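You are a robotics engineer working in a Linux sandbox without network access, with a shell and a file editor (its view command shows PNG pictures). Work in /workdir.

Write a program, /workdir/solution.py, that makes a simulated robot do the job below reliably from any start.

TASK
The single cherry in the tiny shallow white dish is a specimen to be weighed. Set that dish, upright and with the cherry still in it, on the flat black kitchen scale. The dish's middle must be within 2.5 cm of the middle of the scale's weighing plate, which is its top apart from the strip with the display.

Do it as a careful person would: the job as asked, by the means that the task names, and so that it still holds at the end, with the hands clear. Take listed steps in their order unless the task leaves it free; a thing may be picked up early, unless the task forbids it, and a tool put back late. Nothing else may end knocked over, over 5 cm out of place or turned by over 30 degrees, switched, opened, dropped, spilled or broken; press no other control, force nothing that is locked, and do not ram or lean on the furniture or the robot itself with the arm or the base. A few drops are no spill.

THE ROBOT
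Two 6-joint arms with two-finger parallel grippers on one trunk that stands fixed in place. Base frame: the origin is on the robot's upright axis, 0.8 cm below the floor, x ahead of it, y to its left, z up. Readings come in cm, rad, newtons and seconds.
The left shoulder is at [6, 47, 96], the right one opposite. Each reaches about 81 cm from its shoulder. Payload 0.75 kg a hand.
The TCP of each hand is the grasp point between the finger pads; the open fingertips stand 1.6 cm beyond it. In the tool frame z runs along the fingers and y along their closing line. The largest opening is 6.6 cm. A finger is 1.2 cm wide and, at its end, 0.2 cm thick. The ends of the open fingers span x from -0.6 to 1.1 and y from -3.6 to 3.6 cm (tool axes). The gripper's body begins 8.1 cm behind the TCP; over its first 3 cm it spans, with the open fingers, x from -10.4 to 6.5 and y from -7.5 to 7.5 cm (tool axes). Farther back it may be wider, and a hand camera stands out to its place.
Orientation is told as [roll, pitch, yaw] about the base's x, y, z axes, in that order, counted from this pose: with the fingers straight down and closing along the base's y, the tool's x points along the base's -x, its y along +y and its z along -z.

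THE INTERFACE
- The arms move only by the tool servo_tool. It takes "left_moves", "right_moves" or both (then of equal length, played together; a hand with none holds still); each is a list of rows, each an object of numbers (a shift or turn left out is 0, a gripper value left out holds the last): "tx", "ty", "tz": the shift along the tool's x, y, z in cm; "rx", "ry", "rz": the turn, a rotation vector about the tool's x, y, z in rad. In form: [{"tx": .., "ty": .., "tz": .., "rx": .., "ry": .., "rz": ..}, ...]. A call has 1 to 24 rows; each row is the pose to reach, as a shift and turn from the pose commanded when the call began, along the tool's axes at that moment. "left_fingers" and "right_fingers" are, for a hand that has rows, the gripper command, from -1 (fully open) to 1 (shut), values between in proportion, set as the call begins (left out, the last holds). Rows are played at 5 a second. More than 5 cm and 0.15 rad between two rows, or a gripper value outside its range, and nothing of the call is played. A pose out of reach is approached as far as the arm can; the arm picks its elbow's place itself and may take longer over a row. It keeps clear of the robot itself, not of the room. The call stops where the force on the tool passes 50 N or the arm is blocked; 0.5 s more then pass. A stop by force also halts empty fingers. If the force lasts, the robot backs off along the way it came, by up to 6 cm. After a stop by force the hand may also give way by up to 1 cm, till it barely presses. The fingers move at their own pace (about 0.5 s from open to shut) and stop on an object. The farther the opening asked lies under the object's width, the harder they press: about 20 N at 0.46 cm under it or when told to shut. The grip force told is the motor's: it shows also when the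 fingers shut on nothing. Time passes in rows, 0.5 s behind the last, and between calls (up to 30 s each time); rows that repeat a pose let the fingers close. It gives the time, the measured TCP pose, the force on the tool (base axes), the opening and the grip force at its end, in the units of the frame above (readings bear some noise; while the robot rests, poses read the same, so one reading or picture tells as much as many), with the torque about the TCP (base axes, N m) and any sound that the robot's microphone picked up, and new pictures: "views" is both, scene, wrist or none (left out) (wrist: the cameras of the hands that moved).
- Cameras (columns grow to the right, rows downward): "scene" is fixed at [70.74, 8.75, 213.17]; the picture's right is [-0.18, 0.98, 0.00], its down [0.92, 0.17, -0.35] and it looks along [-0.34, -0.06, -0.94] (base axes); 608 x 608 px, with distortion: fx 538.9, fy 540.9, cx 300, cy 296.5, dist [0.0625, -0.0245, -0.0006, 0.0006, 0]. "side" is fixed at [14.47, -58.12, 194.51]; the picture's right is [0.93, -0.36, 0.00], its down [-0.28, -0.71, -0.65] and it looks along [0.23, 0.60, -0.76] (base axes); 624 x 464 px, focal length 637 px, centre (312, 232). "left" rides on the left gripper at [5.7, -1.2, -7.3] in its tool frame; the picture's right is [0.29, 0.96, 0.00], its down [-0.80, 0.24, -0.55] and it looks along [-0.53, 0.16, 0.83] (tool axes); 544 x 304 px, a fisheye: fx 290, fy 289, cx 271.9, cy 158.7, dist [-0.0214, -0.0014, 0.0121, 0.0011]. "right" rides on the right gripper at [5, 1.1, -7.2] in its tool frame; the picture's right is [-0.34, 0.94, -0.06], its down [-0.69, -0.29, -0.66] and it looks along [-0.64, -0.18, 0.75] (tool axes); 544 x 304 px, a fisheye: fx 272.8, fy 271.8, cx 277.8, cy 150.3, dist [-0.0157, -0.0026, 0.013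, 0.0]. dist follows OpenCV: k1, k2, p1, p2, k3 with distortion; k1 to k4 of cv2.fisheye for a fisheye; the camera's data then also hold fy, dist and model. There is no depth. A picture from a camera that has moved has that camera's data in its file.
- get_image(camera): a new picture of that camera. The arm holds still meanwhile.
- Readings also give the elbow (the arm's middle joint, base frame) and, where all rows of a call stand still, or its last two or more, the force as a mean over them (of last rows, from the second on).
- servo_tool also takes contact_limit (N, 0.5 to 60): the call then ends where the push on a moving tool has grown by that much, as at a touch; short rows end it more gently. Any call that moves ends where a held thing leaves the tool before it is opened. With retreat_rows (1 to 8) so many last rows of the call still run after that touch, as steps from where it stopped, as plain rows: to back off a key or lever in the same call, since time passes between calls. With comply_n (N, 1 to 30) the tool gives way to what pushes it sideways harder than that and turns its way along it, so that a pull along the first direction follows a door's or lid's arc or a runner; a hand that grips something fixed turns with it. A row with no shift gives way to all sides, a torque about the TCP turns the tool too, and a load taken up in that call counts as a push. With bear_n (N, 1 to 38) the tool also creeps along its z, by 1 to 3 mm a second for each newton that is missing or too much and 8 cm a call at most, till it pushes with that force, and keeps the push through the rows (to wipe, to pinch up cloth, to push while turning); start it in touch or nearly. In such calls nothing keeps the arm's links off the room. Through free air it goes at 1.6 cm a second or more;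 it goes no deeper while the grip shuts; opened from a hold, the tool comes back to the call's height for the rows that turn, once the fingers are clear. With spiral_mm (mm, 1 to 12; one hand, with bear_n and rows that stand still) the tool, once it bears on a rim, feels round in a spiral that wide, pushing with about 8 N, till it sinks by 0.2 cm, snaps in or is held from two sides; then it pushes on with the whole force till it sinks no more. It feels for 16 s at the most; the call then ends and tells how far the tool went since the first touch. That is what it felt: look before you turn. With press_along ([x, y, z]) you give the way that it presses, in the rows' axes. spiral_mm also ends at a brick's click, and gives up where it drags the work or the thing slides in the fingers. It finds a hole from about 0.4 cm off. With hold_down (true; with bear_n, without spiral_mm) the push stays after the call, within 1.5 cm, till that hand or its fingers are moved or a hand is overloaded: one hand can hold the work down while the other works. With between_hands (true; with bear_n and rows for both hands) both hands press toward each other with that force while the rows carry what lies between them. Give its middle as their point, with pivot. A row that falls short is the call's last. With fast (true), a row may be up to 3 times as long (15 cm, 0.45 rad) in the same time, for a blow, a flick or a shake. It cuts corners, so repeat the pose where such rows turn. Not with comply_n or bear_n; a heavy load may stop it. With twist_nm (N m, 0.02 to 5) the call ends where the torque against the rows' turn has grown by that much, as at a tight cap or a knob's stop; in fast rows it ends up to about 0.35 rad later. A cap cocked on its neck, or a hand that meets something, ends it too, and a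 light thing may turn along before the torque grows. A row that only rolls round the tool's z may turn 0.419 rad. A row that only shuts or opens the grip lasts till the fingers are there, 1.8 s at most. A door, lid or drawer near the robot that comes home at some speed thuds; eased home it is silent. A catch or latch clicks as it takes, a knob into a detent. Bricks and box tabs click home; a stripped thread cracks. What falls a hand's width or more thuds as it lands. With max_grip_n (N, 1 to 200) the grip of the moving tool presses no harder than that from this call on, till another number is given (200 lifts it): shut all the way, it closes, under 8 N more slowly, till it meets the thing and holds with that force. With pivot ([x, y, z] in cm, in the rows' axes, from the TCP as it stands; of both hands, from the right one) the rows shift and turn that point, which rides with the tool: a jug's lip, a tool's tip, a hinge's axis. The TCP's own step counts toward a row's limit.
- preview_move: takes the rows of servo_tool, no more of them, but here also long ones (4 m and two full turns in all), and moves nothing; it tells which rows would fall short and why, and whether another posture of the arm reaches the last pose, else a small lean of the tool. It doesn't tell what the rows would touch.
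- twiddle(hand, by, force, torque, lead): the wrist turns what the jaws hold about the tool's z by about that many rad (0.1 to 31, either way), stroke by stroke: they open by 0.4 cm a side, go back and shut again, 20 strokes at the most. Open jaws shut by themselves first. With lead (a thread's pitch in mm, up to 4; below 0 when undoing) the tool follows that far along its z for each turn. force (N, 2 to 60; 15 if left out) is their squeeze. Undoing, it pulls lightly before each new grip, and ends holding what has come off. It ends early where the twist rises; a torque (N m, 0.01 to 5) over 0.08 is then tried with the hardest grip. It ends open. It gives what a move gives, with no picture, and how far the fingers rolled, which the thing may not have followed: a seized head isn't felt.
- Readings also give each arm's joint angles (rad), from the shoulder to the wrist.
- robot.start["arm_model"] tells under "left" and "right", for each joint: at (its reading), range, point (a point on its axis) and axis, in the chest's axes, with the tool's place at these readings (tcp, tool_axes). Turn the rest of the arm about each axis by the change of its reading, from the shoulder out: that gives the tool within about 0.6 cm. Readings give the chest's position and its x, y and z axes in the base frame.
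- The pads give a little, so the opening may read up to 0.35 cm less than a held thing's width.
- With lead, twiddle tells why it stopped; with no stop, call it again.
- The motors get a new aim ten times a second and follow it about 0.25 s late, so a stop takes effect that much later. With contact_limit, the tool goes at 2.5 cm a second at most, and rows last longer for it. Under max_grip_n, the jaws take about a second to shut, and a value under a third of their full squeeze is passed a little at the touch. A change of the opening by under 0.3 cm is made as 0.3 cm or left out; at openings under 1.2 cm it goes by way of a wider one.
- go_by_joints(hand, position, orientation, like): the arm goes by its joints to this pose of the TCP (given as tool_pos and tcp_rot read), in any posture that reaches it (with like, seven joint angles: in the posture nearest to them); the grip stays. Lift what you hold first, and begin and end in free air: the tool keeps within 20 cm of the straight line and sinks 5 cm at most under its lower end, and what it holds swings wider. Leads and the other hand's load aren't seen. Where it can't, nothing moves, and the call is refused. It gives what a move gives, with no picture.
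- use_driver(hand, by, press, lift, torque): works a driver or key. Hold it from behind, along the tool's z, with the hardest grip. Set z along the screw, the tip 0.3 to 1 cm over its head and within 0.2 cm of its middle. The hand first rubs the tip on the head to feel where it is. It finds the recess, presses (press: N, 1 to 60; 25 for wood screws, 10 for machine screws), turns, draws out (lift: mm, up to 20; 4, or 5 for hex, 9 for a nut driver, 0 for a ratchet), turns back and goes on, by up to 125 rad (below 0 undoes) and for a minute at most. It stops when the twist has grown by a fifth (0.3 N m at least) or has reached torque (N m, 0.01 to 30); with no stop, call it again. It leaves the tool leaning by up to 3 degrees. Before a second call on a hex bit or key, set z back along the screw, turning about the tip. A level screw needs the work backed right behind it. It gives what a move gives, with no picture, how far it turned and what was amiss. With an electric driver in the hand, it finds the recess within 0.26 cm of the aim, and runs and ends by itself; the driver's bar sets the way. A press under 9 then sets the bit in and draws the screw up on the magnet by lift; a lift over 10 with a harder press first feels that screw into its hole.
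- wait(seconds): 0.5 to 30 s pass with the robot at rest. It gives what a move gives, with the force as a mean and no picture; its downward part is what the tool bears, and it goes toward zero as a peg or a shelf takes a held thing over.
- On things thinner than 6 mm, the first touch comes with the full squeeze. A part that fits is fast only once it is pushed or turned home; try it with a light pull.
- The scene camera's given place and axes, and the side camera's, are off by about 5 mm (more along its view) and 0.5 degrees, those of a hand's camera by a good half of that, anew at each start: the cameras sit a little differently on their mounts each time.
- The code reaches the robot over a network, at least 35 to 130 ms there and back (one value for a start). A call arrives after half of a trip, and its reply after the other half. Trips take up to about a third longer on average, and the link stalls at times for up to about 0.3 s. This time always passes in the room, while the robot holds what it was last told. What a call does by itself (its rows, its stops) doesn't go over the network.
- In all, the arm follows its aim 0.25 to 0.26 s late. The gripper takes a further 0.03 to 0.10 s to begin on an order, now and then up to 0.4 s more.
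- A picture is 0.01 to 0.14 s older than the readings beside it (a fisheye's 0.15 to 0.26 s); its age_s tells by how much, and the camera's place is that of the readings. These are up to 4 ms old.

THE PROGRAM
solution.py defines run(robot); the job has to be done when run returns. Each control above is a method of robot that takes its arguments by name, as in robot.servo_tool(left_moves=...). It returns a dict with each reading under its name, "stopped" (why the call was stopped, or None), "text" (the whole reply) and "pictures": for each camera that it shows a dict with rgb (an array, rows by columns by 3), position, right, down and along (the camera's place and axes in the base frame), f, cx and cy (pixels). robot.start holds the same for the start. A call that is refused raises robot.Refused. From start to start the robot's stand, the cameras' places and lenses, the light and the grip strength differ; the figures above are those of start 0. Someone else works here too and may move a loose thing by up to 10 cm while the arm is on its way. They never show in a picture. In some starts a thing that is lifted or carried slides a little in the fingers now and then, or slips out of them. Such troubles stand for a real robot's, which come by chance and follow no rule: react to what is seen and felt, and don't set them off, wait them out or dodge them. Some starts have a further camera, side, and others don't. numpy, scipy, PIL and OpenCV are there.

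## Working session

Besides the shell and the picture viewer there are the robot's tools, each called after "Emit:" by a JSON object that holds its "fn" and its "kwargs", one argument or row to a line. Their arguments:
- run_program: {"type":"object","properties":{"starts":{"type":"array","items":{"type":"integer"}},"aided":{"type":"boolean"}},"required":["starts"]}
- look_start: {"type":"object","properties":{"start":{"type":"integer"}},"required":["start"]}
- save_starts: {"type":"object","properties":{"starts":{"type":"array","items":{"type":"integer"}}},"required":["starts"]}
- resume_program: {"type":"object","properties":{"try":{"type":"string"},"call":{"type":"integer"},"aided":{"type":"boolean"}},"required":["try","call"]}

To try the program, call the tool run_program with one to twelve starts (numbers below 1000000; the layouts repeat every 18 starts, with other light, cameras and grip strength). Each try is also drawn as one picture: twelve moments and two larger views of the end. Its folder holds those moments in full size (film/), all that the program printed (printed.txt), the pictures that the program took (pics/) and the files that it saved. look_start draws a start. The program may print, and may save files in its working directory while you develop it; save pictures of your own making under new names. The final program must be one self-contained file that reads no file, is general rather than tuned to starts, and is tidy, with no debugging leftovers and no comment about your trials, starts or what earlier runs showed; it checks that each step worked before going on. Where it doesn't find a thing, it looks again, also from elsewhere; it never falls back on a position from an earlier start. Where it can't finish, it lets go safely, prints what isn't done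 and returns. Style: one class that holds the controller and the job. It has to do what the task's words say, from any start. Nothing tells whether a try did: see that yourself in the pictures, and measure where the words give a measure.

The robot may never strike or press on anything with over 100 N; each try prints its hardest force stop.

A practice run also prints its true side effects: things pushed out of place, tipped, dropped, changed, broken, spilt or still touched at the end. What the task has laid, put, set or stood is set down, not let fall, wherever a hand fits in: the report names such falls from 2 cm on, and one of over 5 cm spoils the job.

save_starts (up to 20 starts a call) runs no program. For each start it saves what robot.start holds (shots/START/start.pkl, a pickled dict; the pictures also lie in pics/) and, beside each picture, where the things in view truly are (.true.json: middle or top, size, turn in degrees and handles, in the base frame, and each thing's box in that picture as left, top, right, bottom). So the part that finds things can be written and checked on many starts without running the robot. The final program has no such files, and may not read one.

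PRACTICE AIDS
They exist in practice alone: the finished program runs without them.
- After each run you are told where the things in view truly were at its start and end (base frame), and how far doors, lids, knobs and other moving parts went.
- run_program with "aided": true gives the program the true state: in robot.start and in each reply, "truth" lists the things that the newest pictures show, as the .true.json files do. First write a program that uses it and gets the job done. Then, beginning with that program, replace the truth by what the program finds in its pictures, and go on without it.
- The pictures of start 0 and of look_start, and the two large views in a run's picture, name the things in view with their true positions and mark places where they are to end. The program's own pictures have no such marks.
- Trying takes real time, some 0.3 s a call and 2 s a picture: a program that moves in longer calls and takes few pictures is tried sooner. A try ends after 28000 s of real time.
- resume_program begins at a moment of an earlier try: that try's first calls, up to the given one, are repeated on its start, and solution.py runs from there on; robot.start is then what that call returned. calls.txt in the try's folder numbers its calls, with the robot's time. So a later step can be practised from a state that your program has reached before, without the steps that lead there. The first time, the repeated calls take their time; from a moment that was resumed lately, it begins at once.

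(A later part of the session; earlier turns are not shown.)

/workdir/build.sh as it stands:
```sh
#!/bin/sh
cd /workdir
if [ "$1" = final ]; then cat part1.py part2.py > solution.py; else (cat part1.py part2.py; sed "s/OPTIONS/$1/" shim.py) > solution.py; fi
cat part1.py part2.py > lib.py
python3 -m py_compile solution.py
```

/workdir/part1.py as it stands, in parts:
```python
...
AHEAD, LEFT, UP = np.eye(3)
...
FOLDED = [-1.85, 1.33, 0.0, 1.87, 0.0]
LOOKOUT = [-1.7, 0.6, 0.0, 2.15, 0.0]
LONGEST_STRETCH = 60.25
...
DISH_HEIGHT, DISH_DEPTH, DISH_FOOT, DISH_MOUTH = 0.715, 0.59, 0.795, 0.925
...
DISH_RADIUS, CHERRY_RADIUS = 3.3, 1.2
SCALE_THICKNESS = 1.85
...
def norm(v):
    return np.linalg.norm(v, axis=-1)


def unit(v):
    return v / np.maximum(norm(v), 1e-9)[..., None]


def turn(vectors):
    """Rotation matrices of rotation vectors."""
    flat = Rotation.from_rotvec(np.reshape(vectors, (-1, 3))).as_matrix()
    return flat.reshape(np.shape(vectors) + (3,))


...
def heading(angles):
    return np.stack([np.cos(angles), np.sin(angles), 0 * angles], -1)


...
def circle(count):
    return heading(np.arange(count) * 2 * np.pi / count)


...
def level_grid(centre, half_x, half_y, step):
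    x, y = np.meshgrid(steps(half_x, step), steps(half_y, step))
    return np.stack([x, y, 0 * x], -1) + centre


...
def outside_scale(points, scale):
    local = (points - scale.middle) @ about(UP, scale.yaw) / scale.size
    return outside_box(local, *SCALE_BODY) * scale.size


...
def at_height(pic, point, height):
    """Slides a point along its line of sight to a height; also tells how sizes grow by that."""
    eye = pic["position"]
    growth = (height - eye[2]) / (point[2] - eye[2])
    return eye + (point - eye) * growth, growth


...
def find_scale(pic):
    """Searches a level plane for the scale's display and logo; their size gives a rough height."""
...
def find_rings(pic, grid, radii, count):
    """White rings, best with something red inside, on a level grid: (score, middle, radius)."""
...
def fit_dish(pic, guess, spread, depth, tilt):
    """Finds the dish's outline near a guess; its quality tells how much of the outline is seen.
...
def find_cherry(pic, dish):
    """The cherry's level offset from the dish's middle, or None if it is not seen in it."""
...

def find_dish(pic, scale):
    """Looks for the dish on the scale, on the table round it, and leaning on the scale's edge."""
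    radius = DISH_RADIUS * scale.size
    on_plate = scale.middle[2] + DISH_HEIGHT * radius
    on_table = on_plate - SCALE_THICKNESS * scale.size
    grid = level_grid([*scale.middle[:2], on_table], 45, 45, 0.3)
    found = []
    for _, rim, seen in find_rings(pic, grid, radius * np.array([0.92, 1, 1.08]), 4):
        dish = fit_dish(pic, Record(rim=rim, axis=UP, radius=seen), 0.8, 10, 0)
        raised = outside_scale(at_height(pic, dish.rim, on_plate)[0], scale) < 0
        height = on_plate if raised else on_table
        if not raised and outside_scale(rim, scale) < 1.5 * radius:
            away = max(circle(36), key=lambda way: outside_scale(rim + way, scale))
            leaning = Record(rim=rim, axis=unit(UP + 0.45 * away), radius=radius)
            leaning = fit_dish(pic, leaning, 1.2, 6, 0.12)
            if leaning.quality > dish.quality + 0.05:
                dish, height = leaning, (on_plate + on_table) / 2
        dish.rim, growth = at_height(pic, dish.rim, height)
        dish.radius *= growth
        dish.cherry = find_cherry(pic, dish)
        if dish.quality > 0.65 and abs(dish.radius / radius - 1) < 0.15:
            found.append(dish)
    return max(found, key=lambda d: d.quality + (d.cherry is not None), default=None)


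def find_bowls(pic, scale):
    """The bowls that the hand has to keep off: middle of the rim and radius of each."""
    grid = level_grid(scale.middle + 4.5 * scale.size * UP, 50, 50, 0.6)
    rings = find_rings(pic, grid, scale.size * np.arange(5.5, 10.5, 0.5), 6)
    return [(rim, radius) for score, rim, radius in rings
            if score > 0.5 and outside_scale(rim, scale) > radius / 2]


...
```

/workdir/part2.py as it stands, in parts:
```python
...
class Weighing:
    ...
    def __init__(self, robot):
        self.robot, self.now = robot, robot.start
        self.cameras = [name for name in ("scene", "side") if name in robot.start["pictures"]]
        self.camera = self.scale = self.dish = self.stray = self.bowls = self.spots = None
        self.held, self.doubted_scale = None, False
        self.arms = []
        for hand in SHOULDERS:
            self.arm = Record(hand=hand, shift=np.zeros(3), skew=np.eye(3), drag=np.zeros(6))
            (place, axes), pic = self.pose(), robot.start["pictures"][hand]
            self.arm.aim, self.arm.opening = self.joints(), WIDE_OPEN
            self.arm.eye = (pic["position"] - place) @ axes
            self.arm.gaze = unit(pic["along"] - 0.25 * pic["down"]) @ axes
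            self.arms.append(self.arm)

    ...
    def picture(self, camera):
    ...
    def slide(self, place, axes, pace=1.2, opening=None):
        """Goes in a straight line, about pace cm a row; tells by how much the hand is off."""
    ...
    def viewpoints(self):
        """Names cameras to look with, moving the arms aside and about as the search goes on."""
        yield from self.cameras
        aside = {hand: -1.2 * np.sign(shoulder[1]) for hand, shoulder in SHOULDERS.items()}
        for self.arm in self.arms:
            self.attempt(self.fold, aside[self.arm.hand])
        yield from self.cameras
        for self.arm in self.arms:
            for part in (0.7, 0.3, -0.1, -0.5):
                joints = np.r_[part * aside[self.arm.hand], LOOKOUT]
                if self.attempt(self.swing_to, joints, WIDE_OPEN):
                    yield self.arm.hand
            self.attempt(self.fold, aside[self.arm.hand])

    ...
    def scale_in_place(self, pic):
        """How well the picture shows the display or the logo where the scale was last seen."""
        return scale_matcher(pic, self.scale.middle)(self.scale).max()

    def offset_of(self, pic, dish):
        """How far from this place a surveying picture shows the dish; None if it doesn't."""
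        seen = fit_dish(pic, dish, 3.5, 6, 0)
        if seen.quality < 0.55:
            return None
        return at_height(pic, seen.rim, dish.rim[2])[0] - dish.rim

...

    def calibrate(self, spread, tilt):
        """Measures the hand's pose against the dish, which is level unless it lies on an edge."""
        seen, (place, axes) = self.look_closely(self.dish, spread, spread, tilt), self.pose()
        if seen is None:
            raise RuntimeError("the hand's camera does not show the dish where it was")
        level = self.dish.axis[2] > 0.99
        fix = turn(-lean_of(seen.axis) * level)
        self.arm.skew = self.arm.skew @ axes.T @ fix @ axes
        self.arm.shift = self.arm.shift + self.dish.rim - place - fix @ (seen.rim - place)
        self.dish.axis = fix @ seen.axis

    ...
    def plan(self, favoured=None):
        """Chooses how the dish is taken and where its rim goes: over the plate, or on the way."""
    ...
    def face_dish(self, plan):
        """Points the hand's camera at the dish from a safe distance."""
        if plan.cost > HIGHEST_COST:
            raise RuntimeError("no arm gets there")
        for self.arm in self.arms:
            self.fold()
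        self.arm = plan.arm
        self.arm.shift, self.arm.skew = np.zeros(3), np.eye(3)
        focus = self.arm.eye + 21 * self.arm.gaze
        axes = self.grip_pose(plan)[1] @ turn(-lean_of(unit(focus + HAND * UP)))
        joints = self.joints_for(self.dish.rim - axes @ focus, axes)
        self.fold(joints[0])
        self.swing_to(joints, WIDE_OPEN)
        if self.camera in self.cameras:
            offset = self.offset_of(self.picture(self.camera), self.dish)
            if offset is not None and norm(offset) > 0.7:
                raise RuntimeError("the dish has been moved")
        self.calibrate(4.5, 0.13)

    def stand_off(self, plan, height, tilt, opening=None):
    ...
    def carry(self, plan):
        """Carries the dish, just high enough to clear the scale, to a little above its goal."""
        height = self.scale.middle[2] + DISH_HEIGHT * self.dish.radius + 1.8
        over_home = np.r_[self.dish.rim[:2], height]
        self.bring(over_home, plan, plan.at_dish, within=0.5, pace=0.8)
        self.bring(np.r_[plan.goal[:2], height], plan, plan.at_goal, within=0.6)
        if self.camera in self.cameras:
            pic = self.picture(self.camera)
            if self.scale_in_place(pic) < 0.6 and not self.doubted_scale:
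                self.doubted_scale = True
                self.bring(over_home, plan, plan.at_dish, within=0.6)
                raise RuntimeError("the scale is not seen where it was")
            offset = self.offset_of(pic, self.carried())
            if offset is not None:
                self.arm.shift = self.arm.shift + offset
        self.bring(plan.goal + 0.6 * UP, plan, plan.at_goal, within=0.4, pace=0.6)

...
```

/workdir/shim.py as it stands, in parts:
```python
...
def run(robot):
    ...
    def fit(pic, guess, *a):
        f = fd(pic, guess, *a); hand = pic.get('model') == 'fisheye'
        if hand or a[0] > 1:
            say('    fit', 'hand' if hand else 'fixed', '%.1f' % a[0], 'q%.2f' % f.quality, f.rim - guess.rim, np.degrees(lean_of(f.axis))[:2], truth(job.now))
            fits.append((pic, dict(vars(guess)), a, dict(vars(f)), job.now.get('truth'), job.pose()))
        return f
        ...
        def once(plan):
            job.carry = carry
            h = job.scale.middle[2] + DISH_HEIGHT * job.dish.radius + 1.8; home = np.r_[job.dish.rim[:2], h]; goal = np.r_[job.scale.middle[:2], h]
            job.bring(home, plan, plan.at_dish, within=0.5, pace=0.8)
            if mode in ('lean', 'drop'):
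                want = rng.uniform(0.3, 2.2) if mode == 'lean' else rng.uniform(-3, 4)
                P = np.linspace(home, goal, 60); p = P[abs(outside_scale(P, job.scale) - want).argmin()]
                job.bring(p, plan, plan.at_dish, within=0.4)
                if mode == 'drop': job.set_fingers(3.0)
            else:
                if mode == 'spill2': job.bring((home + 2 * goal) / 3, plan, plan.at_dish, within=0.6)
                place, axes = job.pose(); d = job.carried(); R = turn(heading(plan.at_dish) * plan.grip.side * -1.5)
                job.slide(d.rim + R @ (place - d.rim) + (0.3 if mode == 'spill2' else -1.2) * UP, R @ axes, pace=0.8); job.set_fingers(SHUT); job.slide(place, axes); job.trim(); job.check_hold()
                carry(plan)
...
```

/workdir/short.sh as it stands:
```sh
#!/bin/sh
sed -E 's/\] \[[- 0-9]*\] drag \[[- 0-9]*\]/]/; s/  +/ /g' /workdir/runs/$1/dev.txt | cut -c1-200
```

View /workdir/pics/sheet.png

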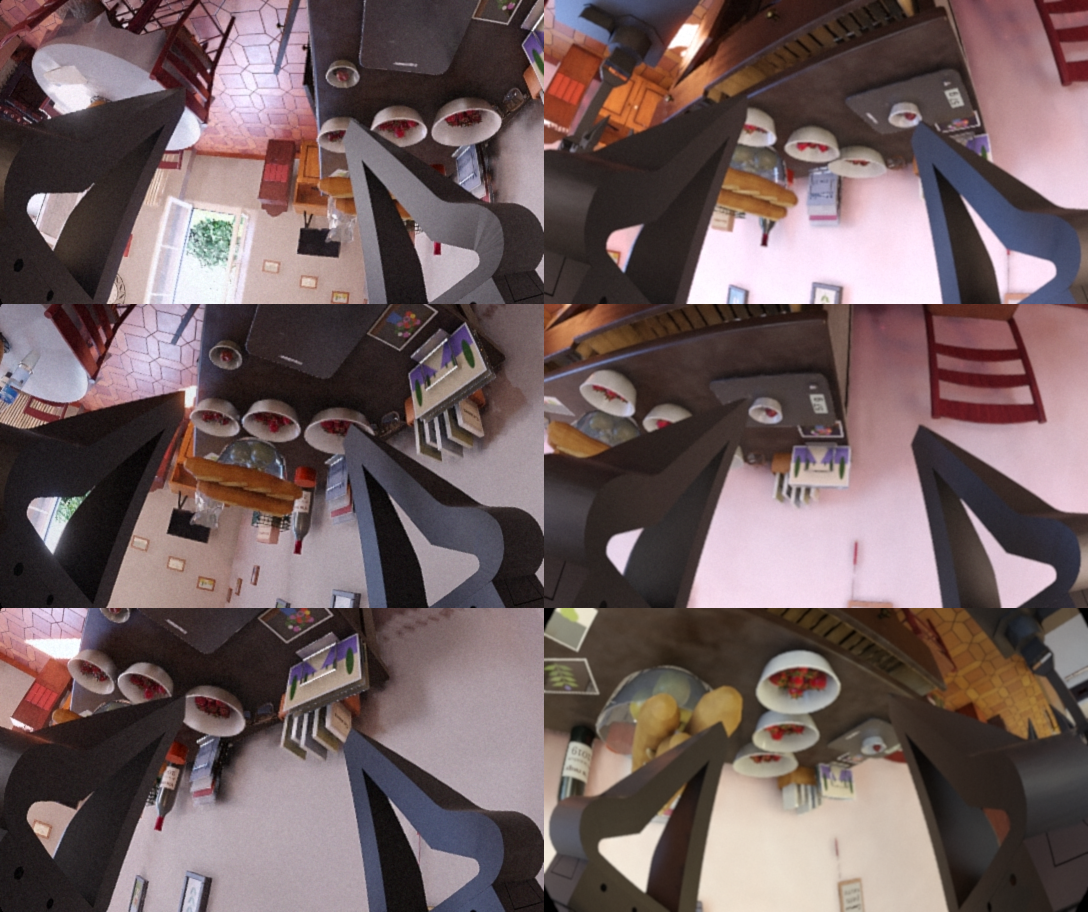

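```bash
cd /workdir && python3 - <<'E'
p=open('part1.py').read()
def rep(a,b):
    global p
    assert p.count(a)==1,(p.count(a),a)
    p=p.replace(a,b)
rep("LOOKOUT = [-1.7, 0.6, 0.0, 2.15, 0.0]","LOOKOUT = [-1.6, 0.45, 0.0, 1.85, 2.9]")
old=p[p.index("def find_dish"):p.index("def find_bowls")]
rep(old,'''def postures(rim, radius, scale):
    """How a dish may lie at this place: level or, beside the scale, leaning on its edge."""
    yield Record(rim=rim, axis=UP, radius=radius)
    if 0 < outside_scale(rim, scale) < 1.3 * radius:
        away = max(circle(36), key=lambda way: outside_scale(rim + way, scale))
        yield Record(rim=rim + radius / 4 * UP, axis=unit(UP + 0.45 * away), radius=radius)


def find_dish(pic, scale):
    """Looks for the dish on the scale and on the table round it."""
    radius = DISH_RADIUS * scale.size
    on_plate = scale.middle[2] + DISH_HEIGHT * radius
    on_table = on_plate - SCALE_THICKNESS * scale.size
    grid = level_grid([*scale.middle[:2], on_table], 45, 45, 0.3)
    found = []
    for _, rim, seen in find_rings(pic, grid, radius * np.array([0.92, 1, 1.08]), 4):
        dish = max((fit_dish(pic, guess, 0.8, 10, 0) for guess in postures(rim, seen, scale)),
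                   key=lambda fit: fit.quality)
        raised = outside_scale(at_height(pic, dish.rim, on_plate)[0], scale) < 0.5
        dish.rim, growth = at_height(pic, dish.rim, on_plate if raised else on_table)
        dish.radius *= growth
        dish.cherry = find_cherry(pic, dish)
        if dish.quality > 0.65 and abs(dish.radius / radius - 1) < 0.15:
            found.append(dish)
    return max(found, key=lambda d: d.quality + (d.cherry is not None), default=None)


''')
open('part1.py','w').write(p)

p=open('part2.py').read()
rep("for part in (0.7, 0.3, -0.1, -0.5):","for part in (0.7, 0.2, -0.3):")
rep('''        self.camera = self.scale = self.dish = self.stray = self.bowls = self.spots = None
        self.held, self.doubted_scale = None, False
''','''        self.camera = self.scale = self.dish = self.stray = None
        self.bowls = self.spots = self.held = None
''')
rep('''    def offset_of(self''','''    def scale_moved(self, pic):
        elsewhere = self.scale_in_place(pic) < 0.7 and find_scale(pic)
        return elsewhere and norm((elsewhere.middle - self.scale.middle)[:2]) > 1

    def offset_of(self''')
rep('''            if self.scale_in_place(pic) < 0.6 and not self.doubted_scale:
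                self.doubted_scale = True
''','''            if self.scale_moved(pic):
''')
rep("the scale is not seen where it was","the scale has been moved")
rep('''            offset = self.offset_of(self.picture(self.camera), self.dish)
            if offset is not None and norm(offset) > 0.7:
                raise RuntimeError("the dish has been moved")
        self.calibrate(4.5, 0.13)
''','''            pic = self.picture(self.camera)
            offset = self.offset_of(pic, self.dish)
            if self.scale_moved(pic) or (offset is not None and norm(offset) > 0.9):
                raise RuntimeError("the dish or the scale has been moved")
        self.note_posture()
        self.calibrate(4.5, 0.13)
''')
rep('''    def calibrate(self''','''    def note_posture(self):
        """Tells from close by whether a dish beside the scale stands level or leans on it."""
        lying = list(postures(self.dish.rim, self.dish.radius, self.scale))
        if len(lying) > 1:
            pic = self.picture(self.arm.hand)
            seen = max((fit_dish(pic, guess, 4.5, 4.5, 0.13) for guess in lying),
                       key=lambda fit: fit.quality)
            lying.sort(key=lambda guess: norm(guess.axis - seen.axis))
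        self.dish.rim, self.dish.axis = lying[0].rim, lying[0].axis

    def calibrate(self''')
open('part2.py','w').write(p)
s=open('shim.py').read()
s=s.replace("R = turn(heading(plan.at_dish) * plan.grip.side * -1.5)","R = turn(heading(plan.at_dish) * plan.grip.side * -1.75)")
s=s.replace("job.slide(d.rim + R @ (place - d.rim) + (0.3 if mode == 'spill2' else -1.2) * UP, R @ axes, pace=0.8)","job.slide(d.rim + R @ (place - d.rim) + (0.8 if mode == 'spill2' else -0.8) * UP, R @ axes, pace=0.8)")
open('shim.py','w').write(s)
E
./build.sh "mode='mix',modes=('lean','spill','blind','spill2')"; ./short.sh 011_start27 | grep -A4 " 21 \["  | head -8;  ./short.sh 011_start34 | grep -A2 " 21 \[" | head -3
```

```text
 t41.1 l 21 [52.77 44.12 96.98] err [ 0.16 -1.45 2.89] F38 o 0.31 dish [52.8, 45.1, 99.6] 86 cherry [53.1, 44.7, 98.7] 
 t42.5 l 3 [52.89 44.2 97.07] err [0.12 0.08 0.09] F14 o 0.31 dish [53.0, 45.2, 99.7] 87 cherry [53.3, 44.8, 98.8] 
 t47.5 l 21 [52.63 43.06 98.18] err [ 0.14 -0.05 -0. ] F10 o 0.34 dish [53.0, 45.6, 97.1] 2 cherry [53.7, 44.6, 97.5] 
 fit hand 1.8 q0.60 [ 0.04 0.03 -0.05] [-0.2 -1.83] 
carry
 t49.3 l 2 [52.3 43.18 98.56] err [-0.1 0.07 -0.17] F10 o 0.31 dish [52.7, 45.8, 97.5] 4 cherry [53.4, 44.7, 97.9] 
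 fit hand 1.8 q0.60 [ 0.04 -0.01 -0.04] [-0.36 -4.29] 
 t44.2 l 21 [ 51. 11.18 116.91] err [-2.49 -1.34 6.12] F42 o 0.46 dish [52.5, 13.6, 119.6] 85 cherry [52.9, 12.3, 118.6] 
 t45.8 l 3 [ 50.95 11.12 116.96] err [-0.05 -0.06 0.05] F9 o 0.46 dish [52.6, 13.6, 119.6] 85 cherry [53.0, 12.3, 118.6] 
 t50.6 l 20 [ 51.24 10.5 113.66] err [-0.03 0. 0.13] F24 o 0.46 dish [53.7, 12.9, 112.3] 1 cherry [53.6, 11.3, 112.8] 
```

Emit:
{"fn": "run_program", "kwargs": {
  "starts": [27,34,38,20,19,44,52,21],
  "aided": true
}}

```text
start 27: the program ran to its end; ended at 71 s after 37 calls; force stops 0; side effects: none; picture: runs/012_start27/film.png
truly, at the start (base frame, cm): salt dish middle [52.8, 45.7, 94.1], turned 123.0 degrees; kitchen scale pan top [41.8, 56.1, 94.7], turned -89.0 degrees; kitchen scale tare button middle [32.3, 50.8, 94.8], slid to -0.0 (shut 0.0, open 0.2); kitchen scale middle [40.1, 56.1, 93.9], turned -89.0 degrees; cherry middle [52.8, 45.7, 94.4], turned -89.0 degrees; postcard middle [33.9, 68.0, 93.1], turned 1.0 degrees
truly, at the end (base frame, cm): salt dish middle [42.0, 56.3, 95.8], turned 137.0 degrees; kitchen scale pan top [41.8, 56.1, 94.7], turned -89.0 degrees; kitchen scale tare button middle [32.3, 50.8, 94.8], slid to -0.0 (shut 0.0, open 0.2); cherry middle [42.7, 56.2, 96.1], turned -97.0 degrees; kitchen scale middle [40.1, 56.1, 93.9], turned -89.0 degrees; postcard middle [33.9, 68.0, 93.1], turned 1.0 degrees; postcard middle [34.7, 75.7, 98.3], turned 1.0 degrees; postcard middle [34.7, 76.8, 98.3], turned 1.0 degrees; postcard middle [34.6, 77.9, 98.3], turned 1.0 degrees; postcard rack middle [34.7, 76.8, 96.6], turned -89.0 degrees; strawberry middle [60.4, 57.3, 95.2], turned 140.0 degrees
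truly, parts that move: kitchen scale tare button slides from 0 (shut) to 2 (open) mm: -0 at the start, -0 to -0 on the way, -0 at the end; sideboard cutlery drawer slides from 0 (shut) to 278 (open) mm: 26 at the start, 26 to 26 on the way, 26 at the end
test: spill
Done: the dish is 0.2 cm from the middle of the plate, with its cherry.

start 34: the program ran to its end; ended at 97 s after 50 calls; force stops 0; side effects: none; picture: runs/012_start34/film.png
truly, at the start (base frame, cm): salt dish middle [44.8, 5.3, 108.3], turned 27.0 degrees; kitchen scale pan top [58.2, 16.8, 109.0], turned 175.0 degrees; postcard middle [42.8, -62.3, 107.1], turned -115.0 degrees; russet apple middle [52.9, -36.6, 110.6], turned 155.0 degrees; half baguette middle [57.4, -38.8, 121.2]; glass fruit bowl middle [57.4, -37.0, 113.0], turned 54.0 degrees; russet apple middle [59.3, -41.0, 110.7], turned 83.0 degrees; kitchen scale tare button middle [53.2, 28.4, 109.1], slid to -0.0 (shut 0.0, open 0.2); half baguette middle [55.7, -31.2, 121.5]; strawberry middle [39.3, -18.2, 110.3], turned -1.0 degrees; strawberry middle [41.6, -19.1, 109.1], turned -91.0 degrees; strawberry middle [44.0, -19.7, 110.0], turned -137.0 degrees; half baguette middle [57.6, -35.0, 126.2]; meringue middle [42.6, -75.7, 109.2], turned 47.0 degrees; dessert bowl middle [42.4, -16.6, 110.2], turned 109.0 degrees; strawberry middle [42.7, -16.7, 109.9], turned 88.0 degrees
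truly, at the end (base frame, cm): salt dish middle [58.2, 16.6, 110.2], turned 26.0 degrees; kitchen scale pan top [58.2, 16.8, 109.0], turned 176.0 degrees; postcard middle [42.8, -62.3, 107.1], turned -115.0 degrees; russet apple middle [52.9, -36.6, 110.6], turned 155.0 degrees; half baguette middle [57.4, -38.8, 121.2]; kitchen scale tare button middle [53.0, 28.4, 109.1], slid to -0.0 (shut 0.0, open 0.2); half baguette middle [55.7, -31.2, 121.5]; glass fruit bowl middle [57.4, -37.0, 113.0], turned 54.0 degrees; half baguette middle [57.6, -35.0, 126.2]; strawberry middle [39.3, -18.2, 110.3], turned -1.0 degrees; strawberry middle [41.6, -19.1, 109.1], turned -91.0 degrees; russet apple middle [59.3, -41.0, 110.7], turned 83.0 degrees; strawberry middle [44.0, -19.7, 110.0], turned -137.0 degrees; dessert bowl middle [42.4, -16.6, 110.2], turned 109.0 degrees; strawberry middle [42.7, -16.7, 109.9], turned 88.0 degrees; strawberry middle [40.0, -15.5, 109.2], turned -1.0 degrees
truly, parts that move: kitchen scale tare button slides from 0 (shut) to 2 (open) mm: -0 at the start, -0 to -0 on the way, -0 at the end; sideboard cutlery drawer slides from 0 (shut) to 324 (open) mm: 58.2 at the start, 58.2 to 58.2 on the way, 58.2 at the end
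test: spill2
Trouble in transfer: the arm was stopped (stopped in row 6 (left hand): the held thing left the tool; the commanded pose is now the measured one).
Done: the dish is 0.1 cm from the middle of the plate, with its cherry.

start 38: the program ran to its end; ended at 208 s after 51 calls; force stops 1, the hardest at 50 N; side effects: salt dish was dropped, not set down; salt dish was let fall 9 cm into its place; picture: runs/012_start38/film.png
truly, at the start (base frame, cm): salt dish middle [53.3, 2.5, 103.5], turned 78.0 degrees; kitchen scale pan top [52.8, 19.3, 104.1], turned -134.0 degrees; kitchen scale tare button middle [41.2, 22.6, 104.3], slid to -0.0 (shut 0.0, open 0.2); postcard middle [55.9, 34.9, 102.3], turned -44.0 degrees; postcard middle [62.6, 40.4, 108.1], turned -44.0 degrees; postcard middle [63.4, 41.2, 108.1], turned -44.0 degrees; postcard middle [64.3, 42.1, 108.1], turned -44.0 degrees; postcard rack middle [63.5, 41.3, 106.3], turned -134.0 degrees; kitchen scale middle [51.5, 20.6, 103.2], turned -134.0 degrees; memo pencil middle [65.9, 57.9, 128.4], turned -162.0 degrees; seed booklet cover middle [70.5, 45.8, 108.8], turned to 0.0 degrees (shut 0.0, open 175.0); seed booklet middle [71.0, 45.5, 108.8], turned -134.0 degrees; receipt book cover middle [72.5, 43.9, 109.4], turned to -0.0 degrees (shut 0.0, open 175.0); receipt book middle [72.9, 43.6, 109.5], turned -134.0 degrees
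truly, at the end (base frame, cm): salt dish middle [56.7, 13.4, 105.3], turned 136.0 degrees; kitchen scale pan top [54.2, 20.4, 104.1], turned -135.0 degrees; kitchen scale tare button middle [42.6, 23.9, 104.3], slid to -0.0 (shut 0.0, open 0.2); kitchen scale middle [52.9, 21.7, 103.2], turned -135.0 degrees
truly, parts that move: kitchen scale tare button slides from 0 (shut) to 2 (open) mm: -0 at the start, -0 to -0 on the way, -0 at the end; seed booklet cover turns from 0 (shut) to 175 (open) degrees: 0 at the start, 0 to 0 on the way, 0 at the end; receipt book cover turns from 0 (shut) to 175 (open) degrees: -0 at the start, -0 to -0 on the way, -0 at the end; sideboard cutlery drawer slides from 0 (shut) to 310 (open) mm: 0 at the start, 0 to 0 on the way, 0 at the end
test: spill2
Trouble in transfer: the arm was stopped (stopped in row 19 (left hand): the force on the tool passed its limit at 50 N (the readings are from after the stop); the commanded pose is now the measured one).
Not done: the scale and the dish are not to be seen.

start 20: the program ran to its end; ended at 106 s after 58 calls; force stops 0; side effects: none; picture: runs/012_start20/film.png
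truly, at the start (base frame, cm): salt dish middle [53.3, 2.5, 103.5], turned 78.0 degrees; kitchen scale pan top [52.8, 19.3, 104.1], turned -134.0 degrees; kitchen scale tare button middle [41.2, 22.6, 104.3], slid to -0.0 (shut 0.0, open 0.2); postcard middle [55.9, 34.9, 102.3], turned -44.0 degrees; postcard middle [62.6, 40.4, 108.1], turned -44.0 degrees; postcard middle [63.4, 41.2, 108.1], turned -44.0 degrees; postcard middle [64.3, 42.1, 108.1], turned -44.0 degrees; postcard rack middle [63.5, 41.3, 106.3], turned -134.0 degrees; kitchen scale middle [51.5, 20.6, 103.2], turned -134.0 degrees; seed booklet cover middle [70.5, 45.8, 108.8], turned to 0.0 degrees (shut 0.0, open 175.0); seed booklet middle [71.0, 45.5, 108.8], turned -134.0 degrees; receipt book cover middle [72.5, 43.9, 109.4], turned to -0.0 degrees (shut 0.0, open 175.0); receipt book middle [72.9, 43.6, 109.5], turned -134.0 degrees
truly, at the end (base frame, cm): salt dish middle [53.0, 19.5, 105.3], turned 109.0 degrees; kitchen scale pan top [52.8, 19.3, 104.1], turned -134.0 degrees; kitchen scale tare button middle [41.2, 22.6, 104.3], slid to -0.0 (shut 0.0, open 0.2); kitchen scale middle [51.5, 20.6, 103.2], turned -134.0 degrees; cherry middle [54.1, 18.4, 105.7], turned -105.0 degrees; postcard middle [55.9, 34.9, 102.3], turned -44.0 degrees; postcard middle [62.6, 40.4, 108.1], turned -44.0 degrees
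truly, parts that move: kitchen scale tare button slides from 0 (shut) to 2 (open) mm: -0 at the start, -0 to -0 on the way, -0 at the end; seed booklet cover turns from 0 (shut) to 175 (open) degrees: 0 at the start, 0 to 0 on the way, 0 at the end; receipt book cover turns from 0 (shut) to 175 (open) degrees: -0 at the start, -0 to -0 on the way, -0 at the end; sideboard cutlery drawer slides from 0 (shut) to 310 (open) mm: 0 at the start, 0 to 0 on the way, 0 at the end
test: lean
Done: the dish is 0.2 cm from the middle of the plate, with its cherry.

start 19: the program ran to its end; ended at 102 s after 57 calls; force stops 0; side effects: none; picture: runs/012_start19/film.png
truly, at the start (base frame, cm): salt dish middle [53.3, 63.2, 103.1], turned 125.0 degrees; kitchen scale pan top [40.6, 74.2, 103.8], turned -87.0 degrees; kitchen scale tare button middle [30.3, 67.9, 103.9], slid to -0.0 (shut 0.0, open 0.2)
truly, at the end (base frame, cm): salt dish middle [40.8, 74.4, 105.0], turned 134.0 degrees; kitchen scale pan top [40.6, 74.2, 103.8], turned -87.0 degrees; kitchen scale tare button middle [30.3, 67.9, 103.9], slid to -0.0 (shut 0.0, open 0.2); kitchen scale middle [38.8, 74.1, 102.9], turned -87.0 degrees; cherry middle [42.0, 73.8, 105.3], turned 21.0 degrees; postcard middle [31.3, 87.0, 102.0], turned 3.0 degrees; postcard middle [31.8, 95.6, 107.8], turned 3.0 degrees; postcard middle [31.8, 96.8, 107.8], turned 3.0 degrees; postcard middle [31.7, 98.0, 107.8], turned 3.0 degrees; postcard rack middle [31.8, 96.8, 105.9], turned -87.0 degrees; seed booklet middle [33.7, 105.2, 108.5], turned -87.0 degrees
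truly, parts that move: kitchen scale tare button slides from 0 (shut) to 2 (open) mm: -0 at the start, -0 to -0 on the way, -0 at the end; stamp book cover turns from 0 (shut) to 175 (open) degrees: 0 at the start, 0 to 0 on the way, 0 at the end
test: lean
Done: the dish is 0.3 cm from the middle of the plate, with its cherry.

start 44: the program ran to its end; ended at 118 s after 65 calls; force stops 0; side effects: none; picture: runs/012_start44/film.png
truly, at the start (base frame, cm): salt dish middle [43.2, 4.5, 108.1], turned 27.0 degrees; kitchen scale pan top [56.4, 15.9, 108.8], turned 175.0 degrees; postcard middle [41.3, -62.6, 106.9], turned -115.0 degrees; russet apple middle [51.3, -37.1, 110.4], turned 156.0 degrees; half baguette middle [55.8, -39.3, 120.9]; glass fruit bowl middle [55.8, -37.5, 112.8], turned 54.0 degrees; russet apple middle [57.6, -41.3, 110.5], turned 85.0 degrees; half baguette middle [54.1, -31.7, 121.2]; kitchen scale tare button middle [51.5, 27.5, 108.9], slid to -0.0 (shut 0.0, open 0.2); half baguette middle [56.0, -35.5, 125.9]; strawberry middle [39.6, -19.1, 110.1], turned 8.0 degrees; strawberry middle [42.0, -19.6, 108.9], turned -82.0 degrees; strawberry middle [44.4, -19.8, 109.8], turned -128.0 degrees; russet apple middle [58.3, -33.8, 110.6], turned -148.0 degrees; sideboard linen drawer middle [42.7, -62.6, 90.1], slid to 5.31 (shut 0.0, open 32.1); strawberry middle [39.9, -16.4, 109.0], turned 9.0 degrees
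truly, at the end (base frame, cm): salt dish middle [56.6, 15.8, 110.0], turned 30.0 degrees; kitchen scale pan top [56.4, 15.9, 108.8], turned 175.0 degrees; postcard middle [41.3, -62.6, 106.9], turned -115.0 degrees; russet apple middle [51.3, -37.1, 110.4], turned 156.0 degrees; half baguette middle [55.8, -39.3, 120.9]; kitchen scale tare button middle [51.5, 27.5, 108.9], slid to -0.0 (shut 0.0, open 0.2); half baguette middle [54.1, -31.7, 121.2]; glass fruit bowl middle [55.8, -37.5, 112.8], turned 54.0 degrees; half baguette middle [56.0, -35.5, 125.9]; russet apple middle [57.6, -41.3, 110.5], turned 85.0 degrees; strawberry middle [39.6, -19.1, 110.1], turned 8.0 degrees; strawberry middle [42.0, -19.6, 108.9], turned -82.0 degrees; strawberry middle [44.4, -19.8, 109.8], turned -128.0 degrees; meringue middle [41.1, -75.9, 109.0], turned 47.0 degrees; russet apple middle [58.3, -33.8, 110.6], turned -148.0 degrees; strawberry middle [39.9, -16.4, 109.0], turned 9.0 degrees
truly, parts that move: kitchen scale tare button slides from 0 (shut) to 2 (open) mm: -0 at the start, -0 to -0 on the way, -0 at the end; sideboard linen drawer slides from 0 (shut) to 321 (open) mm: 53.1 at the start, 53.1 to 53.1 on the way, 53.1 at the end
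test: lean
Done: the dish is 0.2 cm from the middle of the plate, with its cherry.

start 52: the program ran to its end; ended at 120 s after 44 calls; force stops 0; side effects: none; picture: runs/012_start52/film.png
truly, at the start (base frame, cm): salt dish middle [44.8, 5.3, 108.3], turned 27.0 degrees; kitchen scale pan top [58.2, 16.8, 109.0], turned 175.0 degrees; postcard middle [42.8, -62.3, 107.1], turned -115.0 degrees; russet apple middle [52.9, -36.6, 110.6], turned 155.0 degrees; half baguette middle [57.4, -38.8, 121.2]; glass fruit bowl middle [57.4, -37.0, 113.0], turned 54.0 degrees; russet apple middle [59.3, -41.0, 110.7], turned 83.0 degrees; kitchen scale tare button middle [53.2, 28.4, 109.1], slid to -0.0 (shut 0.0, open 0.2); half baguette middle [55.7, -31.2, 121.5]; strawberry middle [39.3, -18.2, 110.3], turned -1.0 degrees; strawberry middle [41.6, -19.1, 109.1], turned -91.0 degrees; strawberry middle [44.0, -19.7, 110.0], turned -137.0 degrees; half baguette middle [57.6, -35.0, 126.2]; meringue middle [42.6, -75.7, 109.2], turned 47.0 degrees; russet apple middle [59.9, -33.3, 110.8], turned -148.0 degrees; dessert bowl middle [42.4, -16.6, 110.2], turned 109.0 degrees
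truly, at the end (base frame, cm): salt dish middle [57.8, 17.4, 110.2], turned 39.0 degrees; kitchen scale pan top [58.2, 16.8, 109.0], turned 175.0 degrees; strawberry middle [39.3, -18.2, 110.3], turned -1.0 degrees; strawberry middle [40.0, -15.5, 109.2], turned -1.0 degrees; strawberry middle [41.6, -19.1, 109.1], turned -91.0 degrees; strawberry middle [41.1, -13.0, 110.5], turned 50.0 degrees; dessert bowl middle [42.4, -16.6, 110.2], turned 109.0 degrees; strawberry middle [42.7, -16.7, 109.9], turned 88.0 degrees; strawberry middle [44.0, -19.7, 110.0], turned -137.0 degrees; strawberry middle [43.3, -14.0, 109.1], turned 137.0 degrees; strawberry middle [45.0, -17.6, 109.0], turned -91.0 degrees; strawberry middle [45.7, -15.0, 109.9], turned 92.0 degrees; kitchen scale tare button middle [53.2, 28.4, 109.1], slid to -0.0 (shut 0.0, open 0.2); russet apple middle [52.9, -36.6, 110.6], turned 155.0 degrees; half baguette middle [55.7, -31.2, 121.5]; cherry middle [56.6, 18.5, 110.6], turned -147.0 degrees
truly, parts that move: kitchen scale tare button slides from 0 (shut) to 2 (open) mm: -0 at the start, -0 to -0 on the way, -0 at the end; sideboard cutlery drawer slides from 0 (shut) to 324 (open) mm: 58.2 at the start, 58.2 to 58.2 on the way, 58.2 at the end
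Done: the dish is 0.9 cm from the middle of the plate, with its cherry.

start 21: the program ran to its end; ended at 137 s after 44 calls; force stops 0; side effects: none; picture: runs/012_start21/film.png
truly, at the start (base frame, cm): salt dish middle [55.7, 42.7, 103.7], turned 121.0 degrees; kitchen scale pan top [44.0, 54.6, 104.4], turned -91.0 degrees; kitchen scale tare button middle [33.2, 49.2, 104.5], slid to -0.0 (shut 0.0, open 0.2); kitchen scale middle [42.1, 54.6, 103.4], turned -91.0 degrees; cherry middle [55.7, 42.7, 104.0], turned -91.0 degrees; postcard middle [35.7, 68.1, 102.5], turned -1.0 degrees; postcard middle [36.9, 76.6, 108.3], turned -1.0 degrees
truly, at the end (base frame, cm): salt dish middle [44.1, 53.5, 105.5], turned 139.0 degrees; kitchen scale pan top [44.0, 54.6, 104.4], turned -91.0 degrees; pencil string middle [27.4, 91.7, 137.5]; kitchen scale tare button middle [33.2, 49.2, 104.5], slid to -0.0 (shut 0.0, open 0.2); cherry middle [44.3, 53.5, 105.9], turned -76.0 degrees; memo pencil middle [27.4, 91.7, 128.5], turned -91.0 degrees; postcard middle [36.9, 76.6, 108.3], turned -1.0 degrees; kitchen scale middle [42.1, 54.6, 103.4], turned -91.0 degrees; postcard middle [36.9, 77.8, 108.3], turned -1.0 degrees; postcard middle [36.9, 79.1, 108.3], turned -1.0 degrees; postcard middle [35.7, 68.1, 102.5], turned -1.0 degrees; postcard rack middle [36.9, 77.9, 106.5], turned -91.0 degrees; seed booklet cover middle [39.0, 86.0, 109.0], turned to 0.0 degrees (shut 0.0, open 175.0); receipt book cover middle [41.7, 85.9, 109.6], turned to -0.0 degrees (shut 0.0, open 175.0); seed booklet middle [39.5, 86.0, 109.0], turned -91.0 degrees; receipt book middle [42.2, 86.0, 109.7], turned -91.0 degrees
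truly, parts that move: kitchen scale tare button slides from 0 (shut) to 2 (open) mm: -0 at the start, -0 to -0 on the way, -0 at the end; seed booklet cover turns from 0 (shut) to 175 (open) degrees: 0 at the start, 0 to 0 on the way, 0 at the end; receipt book cover turns from 0 (shut) to 175 (open) degrees: -0 at the start, -0 to -0 on the way, -0 at the end; stamp book cover turns from 0 (shut) to 175 (open) degrees: 0 at the start, 0 to 0 on the way, 0 at the end; sideboard cutlery drawer slides from 0 (shut) to 308 (open) mm: 0 at the start, 0 to 0 on the way, 0 at the end
Done: the dish is 1.4 cm from the middle of the plate, with its cherry.
```

```bash
cd /workdir && ./short.sh 012_start34 | grep -B7 -A8 "left the tool" | grep -v " cal" | head -18 | cut -c1-170; echo; ./short.sh 012_start38 | grep -B1 -A8 "passed its" | head -10| cut -c1-170; echo; ./short.sh 012_start20 | awk '/^survey/{n++} n>=2' | grep -v " cal" | head -34 | cut -c1-150
```

```text
 fit hand 2.0 q0.81 [-0.19 -0.2 0.11] [ 0.04 -0.48] 
 t29.0 l 5 [ 42.5 2.64 109.67] err [-0.02 0.01 0. ] F18 o 2.46 cherry [44.9, 5.3, 108.6] 
 fit hand 1.0 q0.71 [-0.09 -0.06 -0. ] [-0.01 0. ] 
 t31.0 l 3 [ 42.59 2.54 109.7 ] err [ 0.09 -0.1 0.03] F19 o 0.46 dish [45.1, 5.1, 108.3] 1 cherry [44.6, 4.2, 108.7] 
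 fit hand 1.8 q0.71 [ 0.2 -0.3 0.09] [ 0.43 -0.36] 
 t33.7 l 6 [ 42.38 2.75 112.99] err [ 0. -0.1 -0.41] F8 o 0.0 stopped in row 6 (left hand): the held thing left the tool; the commanded pose is now the measured one dish 
!! transfer RuntimeError('the arm was stopped (stopped in row 6 (left hand): the held thing left the tool; the commanded pose is now the measured one)')
set_down
withdraw
 t35.1 l 3 [ 42.42 2.79 112.97] err [ 0.04 0.04 -0.02] F23 o 1.51 
 t37.2 l 7 [ 40.6 3.35 117.15] err [-0.15 0.2 0.57] F8 o 1.51 
 t39.2 l 6 [ 35.97 6.05 124.81] err [-0.1 0.18 0.33] F12 o 1.51 
 t42.2 l 11 [ 16.05 27.32 120.5 ] err [-0.04 -0.15 -0.31] F12 o 1.51 
survey
 scene plate [ 57.91 16.19 109.36] dish [ 45.35 4.6 109.9 ] r3.49 [0. 0. 1.] q0.98 [-0.54 -0.8 0. ] None 

 fit hand 1.8 q0.58 [ 0.11 0. -0.06] [-1.31 -2.38] dish [53.3, 13.6, 107.0] 4 cherry [57.3, 16.8, 105.2] 
 t46.1 l 21 [ 51.05 12.74 113.02] err [-2.95 -2.01 8.04] F5 o 0.34 stopped in row 19 (left hand): the force on the tool passed its limit at 50 N (the readings are from af
!! transfer RuntimeError('the arm was stopped (stopped in row 19 (left hand): the force on the tool passed its limit at 50 N (the readings are from after the stop); the c
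set_down
 t47.3 l 2 [ 50.96 12.8 113.14] err [-0.09 0.06 0.62] F7 o 0.34 dish [52.3, 14.3, 115.3] 90 
withdraw
 t48.8 l 3 [ 50.95 12.8 113.16] err [-0.01 0. 0.02] F3 o 1.55 dish [56.8, 13.3, 105.3] 0 cherry [73.6, 18.6, 103.3] 
 t55.8 l 28 [ 19.83 30.22 120.73] err [-0.17 0.17 -0.08] F9 o 1.55 dish [56.7, 13.4, 105.3] 0 pan [54.2, 20.4, 104.1] -135.0 
survey
 t70.5 l 6 [ 13.67 26.96 121.22] err [-0.3 0.45 0.41] F13 o 1.55 

survey
 scene plate [ 52.49 20.32 104.57] dish [ 53.58 5.41 105.08] r3.34 [ 0.07 -0.4 0.91] q0.98 [ 0.07 -1.35 0. ] None 
transfer
plan left side -1 lean 50 pick -70 put -30 [ 52.49 20.32 106.95] cost 3.8
face_dish
 t66.0 l 3 [ 22.59 32.88 121.07] err [-0.09 0.2 0.26] F14 o 1.46 
 t69.6 l 14 [ 47.96 11.56 114.78] err [-0.01 -0.12 0.29] F20 o 6.59 
 fit fixed 3.5 q0.98 [ 0. -0. -0.02] [23.86 4.2 ] 
 fit hand 4.5 q0.43 [ 1.77 -1.18 -3.55] [ -1.73 -11.57] 
 fit hand 4.5 q0.81 [ 0.75 -0.29 -1.47] [24.51 4.06] 
 fit hand 4.5 q0.81 [ 0.71 -0.25 -1.38] [24.54 3.84] 
plan left side -1 lean 50 pick -70 put -30 [ 52.49 20.32 106.95] cost 1.4
take
 t75.1 l 8 [ 49.14 6.3 108.89] err [-0.05 0. -0.13] F4 o 2.43 
 fit hand 2.0 q0.73 [-0.25 -0.42 -0. ] [24.22 3.74] 
 t77.0 l 2 [ 49.07 6.03 108.9 ] err [ 0.14 0.13 -0.1 ] F35 o 2.43 
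 fit hand 2.0 q0.76 [-0.02 0.03 0.05] [24.1 3.58] 
 t79.8 l 6 [ 50.84 3.88 104.43] err [-0.17 -0.17 0.11] F30 o 2.43 
 fit hand 1.0 q0.79 [ 0.07 -0.36 0.03] [24.1 3.57] 
 t81.7 l 3 [ 50.86 3.78 104.45] err [ 0.02 -0.1 0.02] F12 o 0.57 dish [53.5, 4.6, 104.5] 25 cherry [52.8, 3.2, 104.2] 
 fit hand 1.8 q0.69 [-0.66 -0.24 0.21] [25. -5.62] 
carry
 t85.2 l 10 [ 51.67 3.85 107.22] err [ 0.14 -0. -0.3 ] F29 o 0.46 dish [54.7, 4.9, 106.3] 2 cherry [55.1, 3.4, 106.6] 
 fit hand 1.8 q0.61 [ 0.32 -0.24 -0.85] [1.8 4.53] 
 t89.4 l 13 [ 50.95 17.32 107.79] err [ 0.01 0.11 -0.27] F19 o 0.46 dish [52.3, 19.6, 106.5] 0 cherry [53.5, 18.7, 106.9] 
 fit hand 1.8 q0.69 [ 0.08 -0.07 0.01] [-0.71 0.06] dish [52.3, 19.7, 106.5] 0
 fit fixed 3.5 q0.82 [-0.66 0.2 -0.5 ] [-0.71 0.06] 
 t92.9 l 3 [ 51.44 17.11 107.09] err [-0.11 -0.04 0.25] F17 o 0.44 dish [52.8, 19.5, 105.8] 0 cherry [54.0, 18.6, 106.2] 
 fit hand 1.8 q0.63 [-0.13 0.08 0.08] [-1.96 -0.08] 
set_down
 t94.8 l 2 [ 51.51 17.08 106.88] err [ 0.07 -0.03 0.29] F7 o 0.44 dish [52.9, 19.5, 105.6] 0 cherry [54.1, 18.5, 106.0] 
 t96.0 l 2 [ 51.53 17.08 106.63] err [ 0.09 -0.03 0.54] F10 o 0.44 dish [53.0, 19.4, 105.4] 1 cherry [54.1, 18.5, 105.7] 
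 t97.1 l 2 [ 51.65 17.06 106.64] err [ 0.21 -0.05 1.05] F8 o 0.44 dish [53.1, 19.4, 105.4] 2 cherry [54.2, 18.5, 105.8] 
withdraw
```

```bash
cd /workdir && ./short.sh 012_start38 | grep -E "^plan" ; ./short.sh 012_start38 | grep -B7 "passed its" | head -7| cut -c1-170; cat > slides.py <<'E'
import glob,re,sys,numpy as np
np.set_printoptions(precision=1,suppress=True)
n=0
for f in sorted(glob.glob(sys.argv[1]+'/dev.txt')):
    D=C=None; prev=None; held=False
    for l in open(f):
        m=re.search(r'^plan (\w+) side (-?\d) lean (\d+) pick (-?\d+)',l)
        if m: side,lean,pick=int(m[2]),int(m[3]),np.radians(int(m[4]))
        m=re.search(r' dish \[([-\d.]+), ([-\d.]+), ([-\d.]+)\] (\d+)',l)
        if m: D=np.array(m.groups()[:3],float); tilt=int(m[4])
        m=re.search(r' cherry \[([-\d.]+), ([-\d.]+), ([-\d.]+)\]',l)
        if m: C=np.array(m.groups(),float)
        m=re.search(r'^ +t([\d.]+) (\w) (\d+) \[([^]]*)\].* o ([-\d.]+)',l)
        if m:
            T=np.array(m[4].split(),float); o=float(m[5]); cur=(T,D,C,o,float(m[1]))
            if o<0.9 and not held: n+=1; t0=float(m[1])
            if held and o<0.9 and tilt<30 and ptilt<15:
                d=(D-T)[2]-(prev[1]-prev[0])[2]
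                if d<-0.33:
                    c=prev[2]-prev[1]; R=np.array([[np.cos(pick),np.sin(pick)],[-np.sin(pick),np.cos(pick)]])
                    print(f[5:-8],'t+%.0f'%(cur[4]-t0),'dz %.1f'%d,'lean',lean,'o',prev[3],o,'cherry ahead/toward fingers',R@c[:2]*[1,side],'after',R@(C-D)[:2]*[1,side],'fresh' if 'cherry' in l else '')
            held=o<0.9; prev=cur; ptilt=tilt
print(n,'grips')
E
python3 slides.py 'runs/0*'
```

```text
plan left side -1 lean 40 pick -58 put -31 [ 52.97 18.5 106.64] cost 0.6
plan left side -1 lean 40 pick -58 put -31 [ 52.97 18.5 106.64] cost -1.3
 cal [-0.41 -1.35 0.36] [-1.59 -1.99 0.41]
 t34.3 l 3 [ 51.18 1.73 104.36] err [ 0. 0. -0.07] F27 o 0.4 dish [53.8, 2.8, 103.6] 2 cherry [54.6, 3.6, 103.9] 
 fit hand 1.8 q0.54 [0.44 0.35 0.11] [ 0.1 -1.85] 
 t37.1 l 6 [ 50.77 1.41 107.91] err [ 0.02 0.05 -0.12] F35 o 0.4 dish [53.3, 2.4, 107.0] 0 cherry [54.0, 3.2, 107.3] 
 fit hand 1.8 q0.55 [-0. -0.07 -0.08] [0.48 0.72] 
 t40.9 l 11 [ 50.46 12.53 107.85] err [ 0.03 -0.05 -0.24] F24 o 0.36 dish [53.3, 13.6, 107.0] 3 cherry [57.5, 17.2, 105.3] ['heard: thud']
 fit hand 1.8 q0.58 [ 0.11 0. -0.06] [-1.31 -2.38] dish [53.3, 13.6, 107.0] 4 cherry [57.3, 16.8, 105.2] 
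007_start0 t+9 dz -0.4 lean 50 o 0.74 0.74 cherry ahead/toward fingers [1.4 0.6] after [1.2 0.8] fresh
007_start14 t+8 dz -1.5 lean 45 o 0.6 0.22 cherry ahead/toward fingers [0.8 0.1] after [-0.5 -1. ] fresh
007_start15 t+7 dz -1.0 lean 50 o 0.77 0.41 cherry ahead/toward fingers [0.9 0.3] after [0.9 0.1] fresh
007_start6 t+6 dz -0.7 lean 35 o 0.32 0.29 cherry ahead/toward fingers [1.2 0.8] after [-0.4 -0.7] fresh
007_start8 t+3 dz -0.5 lean 35 o 0.4 0.36 cherry ahead/toward fingers [-1.  -0.5] after [10.6  2. ] fresh
009_start20 t+7 dz -1.2 lean 40 o 0.49 0.32 cherry ahead/toward fingers [ 0.2 -1.1] after [-1.1  0.7] fresh
009_start20 t+11 dz -0.6 lean 40 o 0.32 0.19 cherry ahead/toward fingers [-1.1  0.7] after [-1.1  0.6] fresh
009_start24 t+7 dz -0.4 lean 45 o 0.47 0.43 cherry ahead/toward fingers [-1.2  0.2] after [-1.3 -0.8] fresh
009_start28 t+7 dz -1.3 lean 45 o 0.59 0.35 cherry ahead/toward fingers [-1.6 -0.2] after [-0.8 -0. ] fresh
010_start38 t+24 dz -0.3 lean 40 o 0.32 0.32 cherry ahead/toward fingers [-0.5 -1.3] after [-1.5 -0.2] fresh
010_start40 t+7 dz -0.5 lean 40 o 0.48 0.39 cherry ahead/toward fingers [1.4 0.1] after [ 0.7 -0.9] fresh
010_start46 t+3 dz -0.4 lean 45 o 0.46 0.46 cherry ahead/toward fingers [-0.6  0.7] after [-0.5  0.6] fresh
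011_start20 t+3 dz -0.4 lean 40 o 0.47 0.44 cherry ahead/toward fingers [ 0.2 -0.2] after [-0.1  0.4] fresh
011_start48 t+11 dz -0.4 lean 40 o 0.5 0.47 cherry ahead/toward fingers [ 0.5 -1.4] after [ 1.1 -1. ] fresh
011_start49 t+3 dz -0.8 lean 50 o 0.55 0.36 cherry ahead/toward fingers [-0.6  0.1] after [-1.3 -5.4] fresh
011_start49 t+3 dz -0.4 lean 50 o 0.55 0.54 cherry ahead/toward fingers [-1.6  0.6] after [-1.6  0.5] fresh
012_start20 t+8 dz -0.4 lean 50 o 0.46 0.46 cherry ahead/toward fingers [1.5 0.1] after [ 1.3 -0.8] fresh
012_start34 t+3 dz -3.3 lean 40 o 0.46 0.0 cherry ahead/toward fingers [0.3 1. ] after [0.3 0.9] fresh
68 grips
```

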